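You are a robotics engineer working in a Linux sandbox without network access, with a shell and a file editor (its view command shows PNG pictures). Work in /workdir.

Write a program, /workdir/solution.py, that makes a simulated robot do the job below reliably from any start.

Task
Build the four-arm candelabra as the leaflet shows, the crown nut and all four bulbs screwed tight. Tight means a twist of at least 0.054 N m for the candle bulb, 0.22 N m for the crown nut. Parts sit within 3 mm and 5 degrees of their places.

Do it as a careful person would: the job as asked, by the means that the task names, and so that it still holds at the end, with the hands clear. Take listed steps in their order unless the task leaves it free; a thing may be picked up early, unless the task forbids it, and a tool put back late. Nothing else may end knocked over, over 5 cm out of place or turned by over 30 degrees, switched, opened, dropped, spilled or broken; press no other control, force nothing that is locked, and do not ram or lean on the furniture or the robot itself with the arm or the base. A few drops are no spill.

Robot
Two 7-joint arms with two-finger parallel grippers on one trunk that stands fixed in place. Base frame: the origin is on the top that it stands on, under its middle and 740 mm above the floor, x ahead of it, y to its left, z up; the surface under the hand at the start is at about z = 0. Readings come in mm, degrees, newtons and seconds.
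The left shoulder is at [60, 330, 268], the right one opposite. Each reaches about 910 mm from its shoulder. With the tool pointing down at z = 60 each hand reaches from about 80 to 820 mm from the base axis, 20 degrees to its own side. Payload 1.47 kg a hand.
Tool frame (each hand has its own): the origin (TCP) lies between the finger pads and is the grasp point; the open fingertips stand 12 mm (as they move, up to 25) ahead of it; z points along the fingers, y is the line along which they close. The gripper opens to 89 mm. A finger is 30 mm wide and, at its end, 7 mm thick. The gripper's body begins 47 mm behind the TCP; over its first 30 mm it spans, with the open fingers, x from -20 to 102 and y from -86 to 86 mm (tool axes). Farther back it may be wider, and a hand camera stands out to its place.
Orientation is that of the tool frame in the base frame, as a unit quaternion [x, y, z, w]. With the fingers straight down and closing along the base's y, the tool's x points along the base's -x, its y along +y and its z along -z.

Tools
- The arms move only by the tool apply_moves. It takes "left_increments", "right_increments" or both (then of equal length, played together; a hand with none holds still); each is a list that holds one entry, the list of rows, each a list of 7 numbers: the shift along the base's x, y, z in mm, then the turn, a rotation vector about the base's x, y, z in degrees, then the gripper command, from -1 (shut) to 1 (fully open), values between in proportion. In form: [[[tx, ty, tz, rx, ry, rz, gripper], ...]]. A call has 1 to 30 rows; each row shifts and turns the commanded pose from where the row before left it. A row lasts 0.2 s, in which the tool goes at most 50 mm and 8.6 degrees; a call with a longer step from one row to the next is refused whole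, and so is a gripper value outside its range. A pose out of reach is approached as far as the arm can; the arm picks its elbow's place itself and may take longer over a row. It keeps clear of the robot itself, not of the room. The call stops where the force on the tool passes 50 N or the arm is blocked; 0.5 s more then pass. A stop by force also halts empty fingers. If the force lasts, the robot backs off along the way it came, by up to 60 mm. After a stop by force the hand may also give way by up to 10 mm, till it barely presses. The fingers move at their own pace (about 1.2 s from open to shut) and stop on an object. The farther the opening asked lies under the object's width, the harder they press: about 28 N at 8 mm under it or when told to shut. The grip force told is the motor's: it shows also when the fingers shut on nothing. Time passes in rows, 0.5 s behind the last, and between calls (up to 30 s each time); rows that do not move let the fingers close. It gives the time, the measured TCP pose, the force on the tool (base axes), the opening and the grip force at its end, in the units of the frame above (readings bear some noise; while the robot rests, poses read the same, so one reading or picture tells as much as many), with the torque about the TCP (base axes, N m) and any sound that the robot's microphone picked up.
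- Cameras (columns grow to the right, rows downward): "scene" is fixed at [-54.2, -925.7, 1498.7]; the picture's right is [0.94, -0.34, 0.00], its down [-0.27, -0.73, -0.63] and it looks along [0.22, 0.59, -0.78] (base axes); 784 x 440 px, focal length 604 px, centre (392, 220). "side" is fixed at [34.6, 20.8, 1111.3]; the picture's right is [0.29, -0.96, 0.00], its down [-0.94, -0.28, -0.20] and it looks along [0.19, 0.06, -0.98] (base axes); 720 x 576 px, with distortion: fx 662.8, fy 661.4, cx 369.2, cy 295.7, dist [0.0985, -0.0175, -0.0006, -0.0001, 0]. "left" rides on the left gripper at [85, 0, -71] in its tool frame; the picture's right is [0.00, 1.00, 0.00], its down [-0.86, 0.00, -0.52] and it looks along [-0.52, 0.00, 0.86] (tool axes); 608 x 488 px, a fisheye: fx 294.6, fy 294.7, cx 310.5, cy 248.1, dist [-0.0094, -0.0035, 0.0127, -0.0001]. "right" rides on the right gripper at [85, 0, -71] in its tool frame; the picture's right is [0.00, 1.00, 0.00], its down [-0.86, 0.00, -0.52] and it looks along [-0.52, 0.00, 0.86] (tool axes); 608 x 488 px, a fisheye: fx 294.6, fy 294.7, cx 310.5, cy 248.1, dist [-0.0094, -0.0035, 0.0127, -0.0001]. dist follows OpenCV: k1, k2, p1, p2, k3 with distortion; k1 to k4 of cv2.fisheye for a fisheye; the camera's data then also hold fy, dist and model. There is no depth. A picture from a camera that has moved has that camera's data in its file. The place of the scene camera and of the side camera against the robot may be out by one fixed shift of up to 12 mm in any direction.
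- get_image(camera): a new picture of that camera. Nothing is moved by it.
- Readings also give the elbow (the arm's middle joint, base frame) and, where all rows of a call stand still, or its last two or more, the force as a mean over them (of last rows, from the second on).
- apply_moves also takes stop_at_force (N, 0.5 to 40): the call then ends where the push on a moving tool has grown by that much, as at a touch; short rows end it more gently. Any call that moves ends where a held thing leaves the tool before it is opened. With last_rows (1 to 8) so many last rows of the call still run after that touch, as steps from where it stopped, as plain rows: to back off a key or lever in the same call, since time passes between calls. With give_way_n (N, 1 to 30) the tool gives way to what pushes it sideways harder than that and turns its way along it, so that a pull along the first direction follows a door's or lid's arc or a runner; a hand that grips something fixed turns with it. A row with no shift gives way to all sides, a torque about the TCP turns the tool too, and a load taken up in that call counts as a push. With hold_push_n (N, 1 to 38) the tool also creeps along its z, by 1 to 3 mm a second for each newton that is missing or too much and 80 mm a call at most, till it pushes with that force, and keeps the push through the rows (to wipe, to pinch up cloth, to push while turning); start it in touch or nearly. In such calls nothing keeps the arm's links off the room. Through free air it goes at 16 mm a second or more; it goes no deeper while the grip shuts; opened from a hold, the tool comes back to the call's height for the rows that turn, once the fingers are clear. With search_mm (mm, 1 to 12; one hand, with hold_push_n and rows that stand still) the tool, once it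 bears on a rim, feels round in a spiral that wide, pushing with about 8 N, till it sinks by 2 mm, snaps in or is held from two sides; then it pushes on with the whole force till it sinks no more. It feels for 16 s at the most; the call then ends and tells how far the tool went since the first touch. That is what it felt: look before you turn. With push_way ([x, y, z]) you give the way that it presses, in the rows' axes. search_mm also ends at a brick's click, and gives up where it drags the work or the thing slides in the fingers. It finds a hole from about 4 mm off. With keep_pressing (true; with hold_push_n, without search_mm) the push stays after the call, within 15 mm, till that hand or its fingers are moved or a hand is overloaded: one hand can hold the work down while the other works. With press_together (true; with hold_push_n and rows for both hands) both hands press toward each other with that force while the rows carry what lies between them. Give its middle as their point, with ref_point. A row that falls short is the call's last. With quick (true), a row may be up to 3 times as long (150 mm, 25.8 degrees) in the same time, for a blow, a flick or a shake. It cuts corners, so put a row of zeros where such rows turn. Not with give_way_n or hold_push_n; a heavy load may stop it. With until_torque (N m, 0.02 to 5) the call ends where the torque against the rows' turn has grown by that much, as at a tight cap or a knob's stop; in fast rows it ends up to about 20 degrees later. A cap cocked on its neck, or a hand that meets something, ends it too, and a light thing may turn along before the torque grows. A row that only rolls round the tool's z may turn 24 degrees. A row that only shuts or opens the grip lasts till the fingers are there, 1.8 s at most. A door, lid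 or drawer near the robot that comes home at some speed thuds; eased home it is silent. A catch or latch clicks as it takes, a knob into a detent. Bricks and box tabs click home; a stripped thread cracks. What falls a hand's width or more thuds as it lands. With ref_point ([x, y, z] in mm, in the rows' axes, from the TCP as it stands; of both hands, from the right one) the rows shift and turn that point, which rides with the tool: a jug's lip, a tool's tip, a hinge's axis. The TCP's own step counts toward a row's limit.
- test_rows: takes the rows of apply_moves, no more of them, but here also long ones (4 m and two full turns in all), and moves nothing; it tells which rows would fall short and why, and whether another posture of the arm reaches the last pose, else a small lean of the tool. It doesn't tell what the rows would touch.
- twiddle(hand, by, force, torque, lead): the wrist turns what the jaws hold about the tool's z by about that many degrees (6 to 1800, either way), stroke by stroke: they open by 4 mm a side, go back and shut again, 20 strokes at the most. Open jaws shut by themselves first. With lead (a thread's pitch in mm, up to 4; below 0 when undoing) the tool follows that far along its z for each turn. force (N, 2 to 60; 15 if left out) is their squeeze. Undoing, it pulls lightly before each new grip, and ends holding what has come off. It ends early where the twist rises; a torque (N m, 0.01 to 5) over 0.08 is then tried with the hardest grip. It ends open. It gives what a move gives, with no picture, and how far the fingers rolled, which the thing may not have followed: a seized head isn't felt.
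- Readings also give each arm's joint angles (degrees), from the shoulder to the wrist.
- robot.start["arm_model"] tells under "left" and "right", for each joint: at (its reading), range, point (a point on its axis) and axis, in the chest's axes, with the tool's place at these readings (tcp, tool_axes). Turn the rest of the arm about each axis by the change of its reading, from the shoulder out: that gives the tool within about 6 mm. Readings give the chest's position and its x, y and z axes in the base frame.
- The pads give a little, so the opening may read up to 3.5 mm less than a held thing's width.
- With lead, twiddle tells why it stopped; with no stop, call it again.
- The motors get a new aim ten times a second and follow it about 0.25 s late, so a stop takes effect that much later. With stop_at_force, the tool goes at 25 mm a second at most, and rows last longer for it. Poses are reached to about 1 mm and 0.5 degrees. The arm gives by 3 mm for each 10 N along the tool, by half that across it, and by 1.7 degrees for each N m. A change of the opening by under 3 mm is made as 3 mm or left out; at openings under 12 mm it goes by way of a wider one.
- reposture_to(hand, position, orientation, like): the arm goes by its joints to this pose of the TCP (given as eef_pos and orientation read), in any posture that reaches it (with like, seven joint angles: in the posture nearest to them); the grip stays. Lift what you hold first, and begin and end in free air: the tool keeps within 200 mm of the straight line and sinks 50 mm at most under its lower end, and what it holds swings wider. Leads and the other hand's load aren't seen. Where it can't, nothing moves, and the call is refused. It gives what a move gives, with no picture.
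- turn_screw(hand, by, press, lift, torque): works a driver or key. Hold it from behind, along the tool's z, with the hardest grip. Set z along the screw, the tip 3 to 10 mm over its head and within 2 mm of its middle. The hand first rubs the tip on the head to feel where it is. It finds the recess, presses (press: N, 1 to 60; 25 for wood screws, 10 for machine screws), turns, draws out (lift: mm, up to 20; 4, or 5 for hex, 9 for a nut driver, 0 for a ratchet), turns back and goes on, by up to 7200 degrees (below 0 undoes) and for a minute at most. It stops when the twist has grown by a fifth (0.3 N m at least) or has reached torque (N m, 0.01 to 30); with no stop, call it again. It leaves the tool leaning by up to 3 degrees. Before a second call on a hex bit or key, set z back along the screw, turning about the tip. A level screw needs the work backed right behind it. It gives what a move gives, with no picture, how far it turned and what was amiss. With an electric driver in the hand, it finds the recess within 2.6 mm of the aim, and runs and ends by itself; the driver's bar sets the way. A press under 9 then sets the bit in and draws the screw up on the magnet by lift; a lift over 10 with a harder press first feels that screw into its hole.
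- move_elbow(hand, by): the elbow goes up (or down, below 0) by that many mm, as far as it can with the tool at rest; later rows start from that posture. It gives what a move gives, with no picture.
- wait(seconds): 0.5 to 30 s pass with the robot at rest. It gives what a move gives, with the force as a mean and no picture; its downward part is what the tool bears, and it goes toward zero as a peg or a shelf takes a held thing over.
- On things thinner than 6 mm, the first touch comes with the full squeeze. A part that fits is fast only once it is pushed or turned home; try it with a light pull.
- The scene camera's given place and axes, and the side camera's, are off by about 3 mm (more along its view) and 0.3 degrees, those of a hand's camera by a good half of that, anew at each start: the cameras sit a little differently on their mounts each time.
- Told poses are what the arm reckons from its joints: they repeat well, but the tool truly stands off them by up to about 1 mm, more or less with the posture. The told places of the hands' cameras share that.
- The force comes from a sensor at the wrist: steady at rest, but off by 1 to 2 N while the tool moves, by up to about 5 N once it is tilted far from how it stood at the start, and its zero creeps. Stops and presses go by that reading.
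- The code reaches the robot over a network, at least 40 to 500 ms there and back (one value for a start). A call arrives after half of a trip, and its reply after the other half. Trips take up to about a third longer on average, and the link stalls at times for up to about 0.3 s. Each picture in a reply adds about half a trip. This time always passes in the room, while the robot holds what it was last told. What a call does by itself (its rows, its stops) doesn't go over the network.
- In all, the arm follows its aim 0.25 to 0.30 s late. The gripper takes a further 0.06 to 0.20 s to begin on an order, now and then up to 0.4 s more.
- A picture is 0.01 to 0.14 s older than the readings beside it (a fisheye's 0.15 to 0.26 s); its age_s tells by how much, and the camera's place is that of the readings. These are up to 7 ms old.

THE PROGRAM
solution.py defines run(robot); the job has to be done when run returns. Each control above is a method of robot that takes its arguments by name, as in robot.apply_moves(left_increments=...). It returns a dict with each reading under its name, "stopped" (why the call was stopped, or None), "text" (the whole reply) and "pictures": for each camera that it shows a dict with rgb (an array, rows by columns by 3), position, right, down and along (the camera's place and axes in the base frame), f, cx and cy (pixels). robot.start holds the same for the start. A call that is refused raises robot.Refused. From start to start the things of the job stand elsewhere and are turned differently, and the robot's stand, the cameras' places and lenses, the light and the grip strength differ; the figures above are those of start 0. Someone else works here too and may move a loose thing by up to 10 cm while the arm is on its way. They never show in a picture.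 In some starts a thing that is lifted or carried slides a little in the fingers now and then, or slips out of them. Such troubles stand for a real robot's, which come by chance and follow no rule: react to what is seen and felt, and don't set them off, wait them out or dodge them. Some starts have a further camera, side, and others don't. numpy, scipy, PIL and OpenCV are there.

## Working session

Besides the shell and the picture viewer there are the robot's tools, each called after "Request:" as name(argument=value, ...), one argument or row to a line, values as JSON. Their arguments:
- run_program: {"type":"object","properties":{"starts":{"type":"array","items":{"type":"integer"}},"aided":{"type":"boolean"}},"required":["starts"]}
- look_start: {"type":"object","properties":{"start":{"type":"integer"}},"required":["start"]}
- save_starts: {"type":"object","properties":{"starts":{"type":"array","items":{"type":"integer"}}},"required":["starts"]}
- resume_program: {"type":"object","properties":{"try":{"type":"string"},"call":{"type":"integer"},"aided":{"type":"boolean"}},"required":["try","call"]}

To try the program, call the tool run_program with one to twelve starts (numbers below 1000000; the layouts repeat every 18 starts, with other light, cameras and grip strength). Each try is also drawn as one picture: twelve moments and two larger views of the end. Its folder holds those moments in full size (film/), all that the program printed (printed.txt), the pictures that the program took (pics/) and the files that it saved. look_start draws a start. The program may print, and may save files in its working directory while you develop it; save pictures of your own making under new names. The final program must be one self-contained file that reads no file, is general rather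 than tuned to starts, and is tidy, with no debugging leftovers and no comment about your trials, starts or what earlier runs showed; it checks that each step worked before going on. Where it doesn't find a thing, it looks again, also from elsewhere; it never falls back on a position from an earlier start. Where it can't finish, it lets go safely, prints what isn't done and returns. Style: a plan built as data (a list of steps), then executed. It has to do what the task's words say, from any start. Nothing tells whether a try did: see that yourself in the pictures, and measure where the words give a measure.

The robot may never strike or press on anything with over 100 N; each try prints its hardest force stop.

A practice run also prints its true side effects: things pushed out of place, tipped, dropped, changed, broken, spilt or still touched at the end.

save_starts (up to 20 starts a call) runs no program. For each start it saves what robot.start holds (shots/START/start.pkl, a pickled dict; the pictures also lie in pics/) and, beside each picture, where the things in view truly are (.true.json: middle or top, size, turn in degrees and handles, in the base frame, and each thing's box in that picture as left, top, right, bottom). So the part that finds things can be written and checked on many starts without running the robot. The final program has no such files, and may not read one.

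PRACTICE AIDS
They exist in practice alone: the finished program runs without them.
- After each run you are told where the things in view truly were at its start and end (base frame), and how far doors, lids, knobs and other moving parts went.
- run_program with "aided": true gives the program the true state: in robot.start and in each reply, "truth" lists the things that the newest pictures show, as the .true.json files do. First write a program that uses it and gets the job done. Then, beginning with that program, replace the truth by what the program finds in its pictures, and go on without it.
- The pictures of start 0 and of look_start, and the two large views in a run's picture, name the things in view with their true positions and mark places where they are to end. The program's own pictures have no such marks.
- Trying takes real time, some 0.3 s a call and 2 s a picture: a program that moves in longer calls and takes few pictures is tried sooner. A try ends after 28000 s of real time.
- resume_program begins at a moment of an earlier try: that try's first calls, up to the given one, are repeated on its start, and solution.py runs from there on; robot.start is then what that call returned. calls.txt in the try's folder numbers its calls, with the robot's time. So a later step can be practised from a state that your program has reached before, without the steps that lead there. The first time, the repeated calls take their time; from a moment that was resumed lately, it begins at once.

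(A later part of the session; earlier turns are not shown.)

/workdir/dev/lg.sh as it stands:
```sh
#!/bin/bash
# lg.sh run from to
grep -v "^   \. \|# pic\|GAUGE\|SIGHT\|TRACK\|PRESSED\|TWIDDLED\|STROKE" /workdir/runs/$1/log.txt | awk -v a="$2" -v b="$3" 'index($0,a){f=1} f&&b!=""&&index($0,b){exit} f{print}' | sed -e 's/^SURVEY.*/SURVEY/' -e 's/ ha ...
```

```bash
cd /workdir; for r in 040_start12614 040_start12604 038_start9023 038_start9031; do echo == $r; grep -B8 "did not close" runs/$r/log.txt | grep -v "# pic" | cut -c1-200; dev/lg.sh $r "did not close" "SET" 200; done
```

```text
== 040_start12614
   . 671.2 l apply [441.9 479.1 135.6  59.9  -0.1   0.1] F [0.  0.1 0.1] Mz 0.02 w 68.4 j [  -7   -4  -14  138   -1   46 -140]  
   MEASURE 0.75 [440.5 478.3   0. ] [0.  0.  0.2]
   . 673.0 l apply [440.7 478.7  85.6  60.4  -0.1   0.1] F [0.2 0.  0.5] Mz 0.02 w 68.4 j [  -7    2  -14  141    1   37 -142]  
   MEASURE 0.8 [441.8 478.    0. ] [0.  0.  0.2]
   . 676.9 l apply [442.3 478.   26.3  60.4  -0.3   0. ] F [0.1 0.2 1.3] Mz 0.03 w 68.4 j [  -8   12  -12  142    6   27 -145] {'stop_at_force': 6} 
   . 678.8 l apply [441.7 477.9  25.7  60.   -0.2   0.1] F [0.2 0.2 0.3] Mz 0.02 w 0.0 j [  -8   12  -12  142    6   27 -146]  
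FAILED set on drip cup 3 the fingers did not close on the part
FAILED set on drip cup 3 the fingers did not close on the part
SURVEY
STEP set on drip cup 3 1
TAKE drip cup left [465.3 411.2   7. ] [465.3 411.2  25.4 120.1   0.    0. ] 
   MEASURE 0.75 [465.  410.6   0. ] [0. 0. 0.]
   MEASURE 0.73 [464.9 410.8   0. ] [0.  0.  0.1]
== 040_start12604
   . 784.9 l apply [152.8 179.2 129.3 120.   -0.1 -24.8] F [ 0.5 -0.5  0.7] Mz 0.01 w 67.5 j [ 57 -30   2 160   0  74  -2]  
   MEASURE 0.85 [130.  220.5   0. ] [0. 0. 0.]
   . 786.9 l apply [143.4 198.1  84.4 120.    0.  -24.8] F [ 0.3 -0.3  0.8] Mz 0.01 w 67.5 j [ 57 -28   2 168   0  65  -2]  
   MEASURE 0.79 [130.  220.6   0. ] [ 0.  0. -0.]
   . 790.7 l apply [130.6 219.8  29.8 120.    0.  -24.8] F [ 0.2 -0.6  0.1] Mz -0.01 w 67.5 j [ 56 -20   3 175   0  50  -2] {'stop_at_force': 6} 
   . 792.6 l apply [130.6 219.8  29.8 120.    0.  -24.8] F [ 0.  -0.4  0. ] Mz -0.01 w 0.0 j [ 56 -20   3 175   0  50  -2]  
FAILED set on drip cup 3 the fingers did not close on the part
FAILED set on drip cup 3 the fingers did not close on the part
SURVEY
STEP set on drip cup 3 1
TAKE drip cup left [178.6 266.3   7. ] [179.5 265.8  30.1 150.   -0.  -25. ] 
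   MEASURE 0.83 [179.1 265.9   0. ] [ 0.  0. -0.]
   MEASURE 0.76 [179.2 265.7   0. ] [ 0.   0.  -0.1]
== 038_start9023
   . 773.1 l apply [163.  129.9 135.6   0.3  -0.2  -0.1] F [ 0.4  0.  -0.7] Mz 0.01 w 68.4 j [  64  -48   -1  171   -1   57 -116]  
   MEASURE 0.78 [164.2 129.7   0. ] [0.  0.  0.3]
   . 774.9 l apply [164.3 130.4  85.6   0.3  -0.1   0. ] F [ 0.2  0.1 -0.5] Mz 0.02 w 68.4 j [  64  -38   -2  176   -1   43 -116]  
   MEASURE 0.83 [163.8 129.9   0. ] [0.  0.  0.4]
   . 778.6 l apply [163.8 130.1  25.9   0.3  -0.1   0. ] F [ 0.3  0.1 -0.7] Mz 0.02 w 68.4 j [  64  -20   -2  178   -2   22 -116] {'stop_at_force': 6} 
   . 780.4 l apply [163.8 130.1  25.8   0.3  -0.1   0. ] F [ 0.3  0.  -0.6] Mz 0.02 w 0.0 j [  64  -20   -2  178   -2   22 -116]  
FAILED set on drip cup 2 the fingers did not close on the part
FAILED set on drip cup 2 the fingers did not close on the part
SURVEY
STEP set on drip cup 2 1
TAKE drip cup left [225.9 113.7   7. ] [226.4 114.6  30.1 239.9  -0.  -25. ] 
   MEASURE 0.77 [226.5 114.7   0. ] [ 0.   0.  -0.1]
   MEASURE 0.75 [226.5 114.5   0. ] [ 0.   0.  -0.2]
== 038_start9031
   . 782.5 l apply [216.6 195.3 135.1   0.1   0.2  15.2] F [0.  0.2 0.1] Mz 0.02 w 67.7 j [  45  -38  -12  164    1   66 -145]  
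   MEASURE 0.94 [187.3 193.    0. ] [0.  0.  0.5]
   . 784.3 l apply [203.2 193.3  86.8   0.6  -0.2  14.9] F [-0.3  0.3  0.1] Mz 0.03 w 67.7 j [  46  -34  -13  171    2   54 -145]  
   MEASURE 0.83 [187.6 192.9   0. ] [0.  0.  0.4]
   . 787.9 l apply [187.6 193.3  28.6   0.6  -0.2  14.9] F [-0.2  0.7  0.2] Mz 0.04 w 67.7 j [  50  -22  -14  176    7   37 -148] {'stop_at_force': 6} 
   . 789.6 l apply [187.6 193.2  28.6   0.1  -0.3  14.9] F [0.1 0.2 0.2] Mz 0.02 w 0.0 j [  50  -22  -14  176    7   37 -148]  
FAILED set on drip cup 1 the fingers did not close on the part
FAILED set on drip cup 1 the fingers did not close on the part
SURVEY
STEP set on drip cup 1 1
TAKE drip cup left [112.4 209.8   7. ] [113.2 209.1  30.1 135.   -0.  -25. ] 
   MEASURE 0.7 [113.2 209.    0. ] [ 0.   0.  -0.1]
   MEASURE 0.78 [113.1 209.1   0. ] [ 0.   0.  -0.1]
```

```bash
cd /workdir; ls; ls src; wc -l src/* solution.py; ls runs | tail -30
```

```text
dev
dump.py
mk.sh
mkfinal.sh
pics
runs
shots
solution.py
src
start0
v
a_geometry.py
b_shapes.py
c_view.py
d_vision.py
dev_hooks.py
e_hand.py
f_cell.py
g_plan.py
h_job.py
   168 src/a_geometry.py
   145 src/b_shapes.py
    82 src/c_view.py
   225 src/d_vision.py
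    16 src/dev_hooks.py
   239 src/e_hand.py
   261 src/f_cell.py
   234 src/g_plan.py
   468 src/h_job.py
  1788 solution.py
  3626 total
034_start3615
035_start3615
036_start3615
037_start9000
037_start9006
037_start9009
037_start9010
037_start9011
037_start9012
037_start9014
037_start9016
038_start9010
038_start9011
038_start9016
038_start9019
038_start9021
038_start9023
038_start9025
038_start9031
040_start12601
040_start12602
040_start12603
040_start12604
040_start12606
040_start12607
040_start12609
040_start12613
040_start12614
040_start12616
040_start9019
```

```bash
cd /workdir; cat src/h_job.py
```

```text
# ---------------------------------------------------------------- moving about and looking

LOOKOUTS = [(300, 60), (330, 15), (500, 5), (470, -30), (290, -20), (290, -55)]
CLOSE_UPS = [(40, 80, 150), (130, 20, 170), (220, 80, 190), (310, 50, 150), (175, 60, 230)]


class Crew:
    """The two hands at the table. One of them moves at a time, while the other is parked."""

    def __init__(self, robot):
        self.cell = Cell(robot.start)
        self.planner = Planner(self.cell)
        self.hands = Hand(robot, "left"), Hand(robot, "right")
        self.winds = itertools.cycle((90, 200, 35, 290))

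    def other(self, hand):
        return self.hands[hand is self.hands[0]]

    def travel(self, hand, goal, *then):
        """Goes to the goal if the arm can get there and on through the other poses, and tells whether it did."""
        route, then = self.planner.route(hand, self.other(hand), goal), list(between([goal, *then], 25, 90))
        trouble = hand.shortfall([*route, goal, *then]) if route else "no way"
        if trouble and "another posture" not in trouble:
            return False
        if length(route[0] - hand.aim) > 5 and not hand.move(route[0]):
            return False
        if not all(map(hand.hop, route[int(abs(hand.read("joint angles")[2]) < 15):])):
            return False
        return not hand.shortfall([goal, *then]) and hand.move(goal, rest=2)

    def reach(self, hand, *poses):
        self.park(self.other(hand))
        return self.travel(hand, *poses)

    def park(self, hand):
        if hand.parked:
            return
        wind, obstacles = np.clip(hand.wind(hand.aim), 45, 315), self.cell.obstacles()
        poses = [hand.posed(hand.around(280, heading, HIGH), wind) for heading in range(40, -50, -15)]
        poses.sort(key=lambda pose: self.planner.risk(obstacles, hand.body, [pose], 30))
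        if not any(self.travel(hand, pose) for pose in poses):
            raise Failed(f"the {hand.side} hand could not get out of the way")
        hand.parked = True

    def withdraw(self, hand):
        """Leaves the things by the way that the hand came in; what has stuck fast is left where it is."""
        if hand.refuge is not None:
            if hand.held and not hand.move(shifted(hand.aim, 25 * UP), step=3, stop_at_force=15):
                hand.held = None
            if not hand.held:
                hand.grip(max(hand.opening, hand.width + SPARE))
            refuge, hand.refuge = hand.refuge, None
            hand.go(np.r_[refuge, hand.aim[3:]], step=15)

    def looks(self, hand, poses):
        views, obstacles = [], self.cell.obstacles()
        hand.grip(OPEN)
        for pose in poses:
            if hand.strain(pose) < np.inf and self.cell.clearance(obstacles, hand.body, risen(pose)) > 15:
                if self.reach(hand, pose):
                    views.append(hand.look())
        return views

    def look_round(self, hands):
        wind = next(self.winds)
        return [view for hand in sorted(hands, key=lambda hand: hand.parked)
                for view in self.looks(hand, [hand.posed(hand.around(*spot, HIGH), wind, 20) for spot in LOOKOUTS])]

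    def look_at(self, hand, point):
        poses = [(hand.posed(point + z * UP, wind), aside) for wind, aside, z in CLOSE_UPS]
        return self.looks(hand, [shifted(pose, aside * way(pose[3])) for pose, aside in poses])

    def calibrate(self, hand, views):
        """Corrects the hand's camera and measures the bare stand with it; far views fill in for close ones."""
        close, before = self.look_at(hand, self.cell.stand.p), hand.mount.copy()
        close += [view for view in views if view.mount is hand.mount and len(close) < 3]
        stand = standing(self.cell.stand.p * [1, 1, 0], socket_yaw(close, self.cell.stand))
        stand, found = calibrate(close, hand.mount, stand) if close else (None, 0)
        say("CALIBRATED", hand.side, len(close), found, hand.mount, stand.p, stand.yaw)  #DEV
        if found < 0.55:
            hand.mount[:] = before
            return False
        self.cell.stand = stand
        return True

    def find_parts(self, views):
        cell = self.cell
        known, cell.loose = cell.loose, []
        for thing in known:
            if (found := cell.measure(views, thing)) > SURE:
                cell.admit(views, thing, found)
        for shape in filter(cell.missing, HANDLING):
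            cell.search(views, shape)
        cell.face_rack()
        for shape in filter(cell.missing, HANDLING):
            for point in cell.find_strays(views, shape)[:2]:
                close = []
                for hand in sorted(self.hands, key=lambda hand: length(hand.shoulder - point)):
                    close += self.look_at(hand, point) if len(close) < 4 and cell.missing(shape) else []
                if len(close) > 1:
                    cell.locate(close, shape, attitudes([v.without(cell.things()) for v in close], shape, point, 8))

    def survey(self):
        """Finds the stand and, with empty hands, all else; it looks from further places while anything is missing."""
        cell, free = self.cell, [hand for hand in self.hands if not hand.held]
        unsure = [] if cell.fitted else free
        for _ in range(3):
            views = self.look_round(free)
            if not views or not cell.find_stand(views):
                continue
            if len(free) == 2:
                cell.find_furniture(views)
            unsure = [hand for hand in sorted(unsure, key=lambda hand: hand.parked) if not self.calibrate(hand, views)]
            if len(free) == 2:
                self.find_parts(views)
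            say("SURVEY", [(t.shape.name, t.middle, round(t.frame.yaw)) for t in cell.things()])  #DEV
            if not unsure and (len(free) < 2 or not any(map(cell.missing, HANDLING))):
                return
        if cell.stand is None:
            raise Failed("the stand was not found")

    def show(self, hand):
        """Holds the part out to the other hand's camera, which sees from the side how it lies between the fingers."""
        other = self.other(hand)
        other.grip(0)
        for x, z in itertools.product((300, 240, 360), (270, 300)):
            shown = hand.pose_for(frame_of(pose_of([x, 30 * hand.sign, z], 0, (-45 * hand.sign, 0))))
            eyes = [other.pose_for(frame_of(pose_of(shown[:3] + [0, -gap * hand.sign, 60], 0, (15 * hand.sign, 0))))
                    for gap in (140, 175, 210)]
            if self.reach(hand, shown) and any(self.travel(other, eye) for eye in eyes):
                return hand.remeasure(other.look())
        raise Failed(f"the {hand.held.shape.name} could not be shown to the other hand")


# ---------------------------------------------------------------- the job

POKES = [np.zeros(3), *(1.2 * way(np.arange(0, 360, 90))), *(2.2 * way(np.arange(45, 405, 60)))]


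class Job(Crew):
    """screwing is the hand that is still on a part which it has started on its thread, with the part's place."""

    def __init__(self, robot):
        super().__init__(robot)
        self.tight, self.screwing = set(), None

    # taking

    def close_on(self, hand, pose, width):
        """Goes in along the tool to the pose and grips what is there."""
        hand.refuge = hand.aim[:3]
        hand.move(pose, step=5, rest=2, stop_at_force=6)
        if length(hand.measured()[:3] - pose[:3]) > 3.5:
            raise Failed("the fingers met something on their way in")
        hand.grip(0)
        if abs(hand.width + 0.5 - width) > 3.5:
            raise Failed("the fingers did not close on the part")

    def go_for(self, shape):
        """Brings a hand to above a loose part that it can take."""
        things = [thing for thing in self.cell.loose if thing.shape is shape]
        grasps = (varied(self.planner.grasps(self.hands, things, ways)) for ways in (holds, pinches))
        for hand, thing, held, pose in itertools.chain.from_iterable(grasps):
            say("TAKE", shape.name, hand.side, thing.middle, pose, "" if held.grip.push else held.grip)  #DEV
            self.park(self.other(hand))
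            seats = [seat for *_, seat in varied(self.planner.placements(hand, held), 5)]
            troubles = (hand.shortfall([*hand.way_over(hand.aim, seat, 280), seat]) for seat in seats)
            if seats and all(trouble and "another posture" not in trouble for trouble in troubles):
                continue
            hand.grip(held.grip.width + held.grip.spare)
            lifted = shifted(pose, lift_for(thing.frame) * UP)
            if self.reach(hand, backed(pose, HOVER), pose, lifted, backed(lifted, HOVER)):
                return hand, thing, held, pose, bool(seats)
        self.make_room(things)
        raise Failed(f"no {shape.name} was in reach" if things else f"no {shape.name} was found")

    def take(self, shape):
        hand, thing, held, pose, direct = self.go_for(shape)
        hold = thing.frame.inverse() @ frame_of(pose)
        self.planner.misses.append((hand, pose))
        for distance, enough in ((HOVER, SURE), (NEAR, LIKELY)):
            if distance != HOVER:
                hand.go(backed(pose, distance), step=20, rest=2)
            found = self.cell.measure([hand.look()], thing, enough)
            say("   MEASURE", found, thing.frame.p, turn_of(thing.frame.R))  #DEV
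            if found <= enough:
                self.cell.doubt(thing)
                raise Failed(f"the {shape.name} is not where it was")
            pose = hand.pose_for(thing.frame @ hold, hand.wind(pose))
        self.close_on(hand, pose, held.grip.width)
        self.cell.loose.remove(thing)
        frame = frame_of(pose) @ held.frame
        held.frame, held.width = frame_of(hand.measured()).inverse() @ frame, hand.width
        held.frame.p[1] -= held.frame(np.array(held.grip.point))[1]
        held.home = frame if direct and tilt(frame.axis) < 5 else None
        hand.held = held
        lifted = shifted(hand.aim, lift_for(frame) * UP)
        hand.go(lifted, backed(lifted, HOVER), step=5, rest=2, stop_at_force=12)
        hand.refuge = None
        hand.look()
        self.planner.misses.pop()
        return hand

    # setting in and down

    def lower(self, hand, seat, pose_at, entry, bottom, enough):
        """Feels the held part past a rim at the entry height down to the bottom, or far enough toward it."""
        shape = hand.held.shape
        pressing = dict(hold_push_n=hand.held.grip.push, push_way=[0, 0, -1])

        def height():
            return (hand.carries().p - seat.p)[2]

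        def press():
            before = np.inf
            while bottom + 1.5 < height() < before - 2:
                before = height()
                hand.move(hand.aim, rest=6, give_way_n=1.5, **pressing)
                say("   PRESSED", hand.carries().p - seat.p)  #DEV

        for poke in POKES[:None if shape is NUT else 3]:
            clear = shifted(hand.aim, max(0, entry + 4 - height()) * UP)
            hand.go(clear, shifted(pose_at(entry + 4), poke), step=5, rest=1)
            hand.move(shifted(pose_at(bottom - 4), poke), step=1.2, stop_at_force=2.5)
            say("   TOUCH", hand.carries().p - seat.p)  #DEV
            press()
            if height() > enough and shape is not NUT:
                hand.move(hand.aim, rest=2, search_mm=2.5, **pressing)
                say("   SEARCHED", hand.carries().p - seat.p)  #DEV
            if height() < enough:
                return
        hand.held.doubted = shape is ARM
        raise Failed(f"the {shape.name} did not go in")

    def sight(self, hand, views, shape, place):
        """Adds a view of the seat and gives the seat's frame, unless the candelabra or the held part has moved far."""
        before = hand.held and hand.held.frame.axis
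        views.append(hand.look())
        if hand.held and (hand.held.doubted or length(hand.held.frame.axis - before) > 0.15):
            raise Failed(f"the {shape.name} has moved between the fingers")
        if len(views) == 1 and not self.cell.track(views):
            raise Failed("the candelabra is not where it was")
        return self.cell.sight(views, shape, place)

    def set_in(self, hand):
        shape, handling, views = hand.held.shape, HANDLING[hand.held.shape], []
        if hand.held.doubted and hand.held.grip.push:
            self.show(hand)
        for place, yaw, pose in varied(self.planner.placements(hand, hand.held)):
            say("SET", shape.name, place, pose)  #DEV
            if self.reach(hand, outlook(pose, handling.entry), shifted(pose, (handling.entry + 22) * UP), pose):
                break
        else:
            self.put_down(hand)
            raise Failed(f"the {shape.name} had to be laid down for a better hold")

        def pose_at(height):
            return hand.pose_for(seat @ standing(height * UP, yaw) @ hand.held.frame.inverse(), hand.wind(pose))

        self.planner.misses.append((hand, pose))
        seat = self.sight(hand, views, shape, place)
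        hand.go(pose_at(handling.entry + 22), step=20, rest=2)
        hand.refuge = hand.aim[:3]
        seat = self.sight(hand, views, shape, place)
        self.lower(hand, seat, pose_at, handling.entry, handling.thread, handling.enough)
        self.planner.misses.pop()
        if handling.pitch and length(hand.aim[4:]) < 3:
            self.start_thread(hand, seat)
            self.screwing = hand, place
        self.cell.fitted[shape, place] = (hand.carries().p - seat.p)[2] if handling.pitch else 0
        opening, hand.held = hand.width + SPARE, None
        if not self.screwing:
            self.let_go(hand, opening, shape, place)

    def let_go(self, hand, opening, shape, place):
        """Opens, draws back and makes sure that the part has stayed on its seat."""
        hand.grip(opening)
        hand.go(backed(hand.aim, 20), step=7)
        hand.go(backed(hand.aim, NEAR - 20), step=20, rest=2)
        hand.refuge = self.screwing = None
        if not self.cell.confirm([hand.look()], shape, place, self.cell.fitted[shape, place]):
            raise Failed(f"the {shape.name} did not stay on its seat")

    def put_back(self, hand):
        """Returns the held part to where it was taken from."""
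        home, lift = hand.held.home, lift_for(hand.held.home)

        def pose_at(height):
            return hand.pose_for(standing(height * UP) @ home @ hand.held.frame.inverse())

        if hand.held.doubted:
            self.show(hand)
        if self.reach(hand, backed(pose_at(lift), HOVER), pose_at(0)):
            hand.refuge = hand.aim[:3]
            hand.go(pose_at(lift), step=5, stop_at_force=6)
            self.lower(hand, home, pose_at, lift - 6, 0, 5)
            hand.held = None

    def put_down(self, hand):
        """Returns the held part to its place if it can, or else sets it down on free ground."""
        if hand.held.home:
            with contextlib.suppress(Failed):
                self.put_back(hand)
            self.withdraw(hand)
        if hand.held:
            for *_, pose in varied(self.planner.asides(hand, self.other(hand))):
                if self.reach(hand, backed(pose, HOVER), pose):
                    hand.refuge = hand.aim[:3]
                    hand.move(shifted(pose, -20 * UP), step=4, stop_at_force=3)
                    hand.held = None
                    return self.withdraw(hand)
            raise Failed(f"there is no free ground for the {hand.held.shape.name}")

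    # screwing

    def stroke(self, hand):
        """Turns clockwise as far as the last joint goes, pressing lightly."""
        stroke = hand.sign * (hand.wind(hand.aim) - MID_WIND) + 150
        hand.move(hand.aim - [0, 0, 0, stroke, 0, 0], degrees=15, hold_push_n=3.5, give_way_n=1.5, until_torque=0.12)

    def start_thread(self, hand, seat):
        self.stroke(hand)
        say("   STROKE", hand.carries().p - seat.p)  #DEV
        if (hand.carries().p - seat.p)[2] > HANDLING[hand.held.shape].thread + 1.3:
            raise Failed(f"the {hand.held.shape.name} did not take its thread")

    def regrasp(self, shape, place):
        width = HANDLING[shape].grips[0].width
        for _, (hand, pose) in self.planner.regrasps(self.hands, self.cell.part(shape, place)):
            hand.grip(width + SPARE)
            if self.reach(hand, backed(pose, NEAR), pose):
                break
        else:
            raise Failed(f"the {shape.name} is out of reach for screwing")
        pose[:2] = self.sight(hand, [], shape, place).p[:2]
        hand.go(backed(pose, NEAR))
        self.close_on(hand, pose, width)
        self.stroke(hand)
        return hand

    def screw(self, hand, shape, place):
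        """Turns stroke by stroke till a fresh grip meets the full twist at once, or three grips running meet it."""
        handling, bottom, met = HANDLING[shape], hand.aim[2] - self.cell.fitted[shape, place], 0
        for effort in [1] * 6 + [0.85] * 3:
            hand.work("twiddle", by=1080, lead=handling.pitch, torque=effort * handling.twist)
            self.cell.fitted[shape, place] = hand.aim[2] - bottom
            say("   TWIDDLED", hand.aim[2] - bottom, hand.reply["stopped"], hand.reply.get("fingers rolled"))  #DEV
            met = met + 1 if "torque asked for" in str(hand.reply["stopped"]) else 0
            if met == 3 or met and abs(hand.reply["fingers rolled"]) < 30:
                break
            if hand.aim[2] < bottom:
                hand.go(shifted(hand.aim, (bottom + 1.5 - hand.aim[2]) * UP))
        else:
            raise Failed(f"the {shape.name} did not get tight")
        self.cell.fitted[shape, place] = 0
        opening = handling.grips[0].width + SPARE
        if shape is BULB:
            self.firm_up(hand, opening, self.cell.seat(shape, place))
        self.let_go(hand, opening, shape, place)
        if self.cell.fitted[shape, place] > 4:
            raise Failed(f"the {shape.name} has stopped high on its thread")
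        self.tight.add((shape, place))

    def firm_up(self, hand, opening, seat):
        """Turns a bulb slowly onto its stop and brings it back over its place, as screwing turns its arm a little."""
        middle = hand.posed(seat.p, MID_WIND)[3]
        yaw, centre = middle + wrap(seat.yaw - middle, 180), seat(0.7 * way(90))[:2]
        hand.grip(opening)
        hand.go(np.r_[hand.aim[:3], yaw, hand.aim[4:]], degrees=15)
        hand.go(pose_of([*centre, hand.aim[2]], yaw), rest=1)
        hand.grip(0)
        hand.move(hand.aim - [0, 0, 0, 60, 0, 0], degrees=0.5, until_torque=0.12)
        say("   FIRMED", wrap(hand.aim[3] - yaw), seat.inverse()(hand.aim[:3]), hand.read("moment")[2], hand.reply["stopped"])  #DEV
        if "torque" not in str(hand.reply["stopped"]):
            raise Failed("the bulb did not get tight")
        hand.move(np.r_[centre, hand.aim[2:]], rest=1)

    # steps

    def make_room(self, blocked=()):
        """Slides the stand if it is too close to the parts, above all to the blocked ones, or to the robot."""
        for hand, width, start, end in varied(self.planner.slides(self.hands, blocked)):
            say("SLIDE", hand.side, start, end)  #DEV
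            hand.grip(width + SPARE)
            if self.reach(hand, backed(start, NEAR), start, end):
                if not self.cell.track([hand.look()]) or length((self.cell.stand.p - start[:3])[:2]) > 5:
                    raise Failed("the stand is not where it was")
                self.close_on(hand, start, width)
                hand.move(backed(start, 1.5), backed(end, 1.5), end, step=4)
                self.cell.stand.p[:2] += (hand.aim - start)[:2]
                hand.refuge = backed(hand.aim, NEAR)[:3]
                self.withdraw(hand)
                return self.survey()

    def insert(self, shape, count):
        """Sets parts of a kind in till that many are on the candelabra."""
        while HANDLING[shape].count - len(self.cell.free_places(shape)) < count:
            self.set_in(next((hand for hand in self.hands if hand.held), None) or self.take(shape))

    def tighten(self, shape, count):
        """Screws down that many parts of a kind; one that has come off again is first set in anew."""
        self.insert(shape, count)
        if self.screwing:
            self.screw(self.screwing[0], shape, self.screwing[1])
        for key in [key for key in self.cell.fitted if key[0] is shape and key not in self.tight]:
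            self.screw(self.regrasp(*key), *key)

    def recover(self, give_up_part):
        """Frees the hands, and forgets threaded parts that are not yet tight so that they are sought afresh."""
        self.screwing = None
        self.cell.fitted = {key: height for key, height in self.cell.fitted.items()
                            if key in self.tight or not HANDLING[key[0]].pitch}
        for hand in self.hands:
            self.withdraw(hand)
            if hand.held and give_up_part:
                self.put_down(hand)

    def stand_clear(self):
        for hand in self.hands:
            self.park(hand)


Step = namedtuple("Step", "title action arguments")
PLAN = [
    Step("find the stand and the parts", Job.survey, ()),
    Step("see that the stand has room", Job.make_room, ()),
    *[Step(f"set in arm {n}", Job.insert, (ARM, n)) for n in range(1, 5)],
    Step("set on the crown nut", Job.insert, (NUT, 1)),
    Step("screw the crown nut tight", Job.tighten, (NUT, 1)),
    *[Step(f"set on drip cup {n}", Job.insert, (CUP, n)) for n in range(1, 5)],
    *[Step(f"set on sleeve {n}", Job.insert, (SLEEVE, n)) for n in range(1, 5)],
    *[step for n in range(1, 5) for step in (Step(f"set in bulb {n}", Job.insert, (BULB, n)),
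                                             Step(f"screw bulb {n} tight", Job.tighten, (BULB, n)))],
    Step("take the hands clear", Job.stand_clear, ()),
]
TRIES = 12


def carry_out(job, step):
    """Tries a step several times, looking the table over again after each failure."""
    for attempt in range(TRIES):
        try:
            if attempt:
                job.recover(give_up_part=attempt % 3 == 0)
                job.survey()
            say("STEP", step.title, attempt)  #DEV
            step.action(job, *step.arguments)
            job.cell.doubts.clear()
            return True
        except (Failed, ValueError, ArithmeticError, LookupError) as trouble:
            isinstance(trouble, Failed) or say("CRASH", __import__("traceback").format_exc())  #DEV
            print(f"{step.title}: {trouble}")
            say("FAILED", step.title, trouble)  #DEV
    return False


def run(robot):
    job = Job(robot)
    for number, step in enumerate(PLAN):
        if not carry_out(job, step):
            with contextlib.suppress(Failed):
                job.recover(give_up_part=True)
                job.stand_clear()
            print("Not done:", "; ".join(step.title for step in PLAN[number:-1]))
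            return
    print("The candelabra is built.")
```

```bash
cd /workdir; cat src/e_hand.py
```

```text
# ---------------------------------------------------------------- hands

STILL = np.zeros(6)
WRIST_BACK, WRIST_ASIDE, ARM_LENGTH = 247, 76, 630
MID_WIND = 180
GIVE = np.array([0.15, 0.15, 0.3])
PADS = standing([0, 0, 12])


class Failed(Exception):
    """A try at a step did not work."""


class Held(Thing):
    """A part in the tool's frame.

    It is doubted once the hand's own camera finds less of its contour than is due, or a swing that it sees badly.
    """

    def __init__(self, shape, frame, grip):
        super().__init__(shape, frame)
        self.grip, self.width, self.doubted, self.due, self.home = grip, grip.width, False, 0.4, None


class Hand:
    """One arm with its gripper and camera.

    aim is the pose last commanded, and refuge the point in free air from which the hand went in among the things.
    """

    def __init__(self, robot, side):
        self.robot, self.side = robot, side
        self.sign = 1 if side == "left" else -1
        self.shoulder = np.array(robot.start["chest position"]) + [60, 330 * self.sign, 0]
        self.mount, self.offsets, self.held, self.refuge, self.parked = np.zeros(6), [], None, None, False
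        self.call("wait", seconds=0.5)
        self.aim, self.opening = self.measured(), min(OPEN, self.width)

    def call(self, control, **arguments):
        try:
            self.reply = getattr(self.robot, control)(**arguments)
        except self.robot.Refused as refusal:
            raise Failed(f"the {self.side} arm refused: {refusal}")
        trace(self, control, arguments)  #DEV

    def read(self, name):
        return np.array(self.reply[f"{self.side}_{name}"], float)

    @property
    def width(self):
        return float(self.read("width"))

    @property
    def body(self):
        """Points on the gripper and on what it holds, in the tool's frame."""
        return np.vstack([gripper_skin(round(self.width))] + ([self.held.skin] if self.held else []))

    def heading(self, point):
        return bearing(point[:3] - self.shoulder)

    def wind(self, pose):
        """How far the last joint is wound up in the pose: from about 0 to 360 degrees."""
        return self.sign * (pose[3] - self.heading(pose))

    def unwound(self, pose):
        """How much of a full clockwise stroke of the last joint the pose has used up."""
        return abs(self.wind(pose) - MID_WIND - 135 * self.sign)

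    def posed(self, point, wind, lean=0):
        return pose_of(point, self.heading(point) + self.sign * wind, (0, lean))

    def pose_for(self, frame, wind=MID_WIND):
        return pose_near(frame, self.heading(frame.p) + self.sign * wind)

    def around(self, radius, heading, z):
        """A point by its distance from the arm's column and its angle toward the arm's own side."""
        return self.shoulder * [1, 1, 0] + radius * way(self.sign * heading) + z * UP

    def measured(self):
        frame = Frame(Rotation.from_quat(self.read("orientation")).as_matrix(), self.read("eef_pos"))
        return self.pose_for(frame, self.read("joint angles")[6] + MID_WIND)

    def wrist(self, pose):
        """Where the end of the forearm is in the pose."""
        frame = frame_of(pose)
        return frame(WRIST_ASIDE * unit(frame.inverse()(self.shoulder) * [1, 1, 0]) - WRIST_BACK * UP)

    def stretch(self, pose):
        return length(self.wrist(pose) - self.shoulder)

    def strain(self, pose):
        """A cost for poses near the arm's limits or near the other arm's column; endless beyond them."""
        wrist, far = backed(pose, WRIST_BACK), self.stretch(pose)
        near = length(wrist[:2] - self.shoulder[:2])
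        rival = min(length(point[:2] - self.shoulder[:2] * [1, -1]) for point in (pose, wrist))
        if near < np.interp(wrist[2], [300, 400], [200, 155]) or far > ARM_LENGTH or rival < 185:
            return np.inf
        return ((max(0, 240 - near) + max(0, far - 590) + max(0, 290 - rival) + 5 * max(0, 220 - rival)) / 20
                + max(0, abs(self.wind(pose) - MID_WIND) - 145) / 7)

    def way_over(self, start, goal, z):
        """Poses on an arc round the column from above the start to above the goal, at that height and in reach."""
        ends = np.array([[length((pose[:3] - self.shoulder)[:2]), self.heading(pose), self.wind(pose), *pose[4:]]
                         for pose in (start, goal)])
        count = 2 + int(max(abs(ends[1] - ends[0]) / [130, 17, 60, 17, 17]))
        for radius, heading, wind, *lean in np.linspace(*ends, count):
            pose = pose_of(self.around(radius, self.sign * heading, z), heading + self.sign * wind, lean)
            nearest = min(radius, (backed(pose, WRIST_BACK)[:3] - self.shoulder) @ way(heading))
            yield shifted(pose, way(heading) * (max(0, 235 - nearest) - 1.2 * max(0, self.stretch(pose) - 615)))

    def rows(self, goals, step, degrees):
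        """Rows from the aim through the goals, rounded as the robot rounds them."""
        rows, at = [], frame_of(self.aim)
        for pose in between([self.aim, *goals], step, degrees):
            row = np.round(np.r_[pose[:3] - at.p, turn_of(axes_of(pose) @ at.R.T)], 1)
            at = Frame(turn(row[3:]) @ at.R, at.p + row[:3])
            rows.append(row)
        return rows

    def increments(self, rows):
        return {f"{self.side}_increments": [[[*map(float, row), 2 * self.opening / OPEN - 1] for row in rows]]}

    def shortfall(self, goals):
        """Why the arm could not go through the goals; empty if it can."""
        try:
            text = self.robot.test_rows(**self.increments(self.rows(goals, 400, 90)))["text"]
        except self.robot.Refused as refusal:
            say("   REFUSED", refusal)  #DEV
            return str(refusal)
        "fall short" in text and say("   unreachable", self.side, goals[-1], text[:300].replace("\n", " "))  #DEV
        return text if "fall short" in text else ""

    def hop(self, goal):
        """Moves a short way by the joints, so that the elbow ends straight up; under rows it drifts round."""
        like = [-self.sign * self.heading(backed(goal, WRIST_BACK)), -15, 0, 130, 0, 70,
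                float(np.clip(self.wind(goal) - MID_WIND, -165, 165))]
        try:
            self.call("reposture_to", hand=self.side, position=goal[:3].tolist(), like=like,
                      orientation=Rotation.from_matrix(axes_of(goal)).as_quat().tolist())
        except Failed:
            say("   HOP REFUSED", goal)  #DEV
            return self.move(goal)
        return self.arrived(goal)

    def move(self, *goals, step=40, degrees=8, rest=0, **options):
        """Moves through the goals and tells whether it arrived."""
        rows = self.rows(goals, step, degrees) + [STILL] * rest
        for first in range(0, len(rows), 30):
            self.call("apply_moves", **self.increments(rows[first:first + 30]), **options)
            if self.reply["stopped"]:
                break
        return self.arrived(goals[-1], "hold_push_n" in options)

    def arrived(self, goal, pressed=False):
        """Takes stock after a move: where the hand is, and whether it still holds its part."""
        now, self.parked = self.measured(), False
        arrived = not self.reply["stopped"] and length(now[:3] - goal[:3]) < 6 and length(now[3:] - goal[3:]) < 3
        if arrived and not pressed:
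            self.aim = goal + 0.3 * (now - goal)
        else:
            self.aim = shifted(now, -GIVE * self.read("wrist_force"))
        if self.held and (abs(self.width - self.held.width) > 3 or "left the tool" in str(self.reply["stopped"])):
            self.grip(0)
            self.held.width = self.width
            if self.width < 3:
                name, self.held = self.held.shape.name, None
                raise Failed(f"the {name} slipped out of the fingers")
        return arrived

    def go(self, *goals, **options):
        if not self.move(*goals, **options):
            raise Failed(f"the {self.side} hand was held up")

    def grip(self, opening):
        self.opening = min(opening, OPEN)
        self.call("apply_moves", **self.increments([STILL]))

    def work(self, control, **arguments):
        """Runs one of the robot's own routines and takes over from where that leaves the hand."""
        self.call(control, hand=self.side, **arguments)
        self.aim = self.measured()
        self.opening = self.opening if self.held else min(OPEN, self.width)

    def carries(self):
        """Where the held thing is."""
        return frame_of(self.measured()) @ self.held.frame

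    def view(self):
        picture = self.robot.get_image(camera=self.side)["pictures"][self.side]
        view = View(picture, self.mount, self.width)
        self.offsets.append(view.tool.p - self.read("eef_pos"))
        view.tool.p -= np.median(self.offsets, axis=0)
        keep(self, view, picture)  #DEV
        return view

    def look(self):
        """A view of what lies beyond the hand; a held part is gauged in it and then blotted out."""
        view = self.view()
        if self.held:
            self.gauge(view)
            for solid in self.held.shape.solids:
                view.cover((view.tool @ self.held.frame)(solid.edges[::5, 0]))
        return view

    def gauge(self, view):
        """Follows by the hand's own camera how the held part lies between the fingers."""
        held, pads = self.held, view.tool @ PADS
        thing = Thing(held.shape, view.tool @ held.frame)
        motion, kept = fit([view], [thing], pads, [1.5, 0.4, 0, 0.6, 0, 0], (4, 3, 2))
        frame, found = motion @ thing.frame, kept
        change = pads.inverse() @ motion @ pads  #DEV
        say("   GAUGE", view.tag, thing.shape.name, kept, change.p, turn_of(change.R))  #DEV
        if kept < 0.68:
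            slid, found = fit_slid(view, thing, pads, (0, -8, 8, -18, 18, -30, 30), [2, 0.4, 3, 0.6, 5, 0])
            if found > kept + 0.1 or length(motion(pads.p) - pads.p) > 1.6:
                frame, swung = slid, length(slid.axis - thing.frame.axis) > 0.07
                held.doubted |= held.shape is ARM or swung and held.shape in (SLEEVE, BULB)
                change = pads.inverse() @ slid @ thing.frame.inverse() @ pads  #DEV
                say("   SLID", found, change.p, turn_of(change.R))  #DEV
        held.doubted |= found < held.due
        if found >= 0.4:
            held.frame = view.tool.inverse() @ frame

    def remeasure(self, aside):
        """Measures how the held part has slid or swung, from a view of its side and then from the own camera."""
        held, own = self.held, self.view()
        aside.cover_gripper(own.tool, self.width)
        thing, pads = Thing(held.shape, own.tool @ held.frame), own.tool @ PADS
        frame, found = fit_slid(aside, thing, pads, range(-60, 61, 12), [6, 0, 6, 0, 10, 0])
        change = pads.inverse() @ frame @ held.frame.inverse() @ PADS  #DEV
        say("   ASIDE", aside.tag, found, change.p, turn_of(change.R))  #DEV
        if found < 0.4:
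            raise Failed(f"the {held.shape.name} was not made out between the fingers")
        motion, found = fit([own], [Thing(held.shape, frame)], pads, [1.5, 0.5, 1, 0.6, 0.5, 0.3], (5, 3, 2, 2))
        change = pads.inverse() @ motion @ frame @ held.frame.inverse() @ PADS  #DEV
        say("   OWN", own.tag, found, change.p, turn_of(change.R))  #DEV
        held.frame, held.doubted, held.due = own.tool.inverse() @ motion @ frame, False, min(0.4, found / 2)
```

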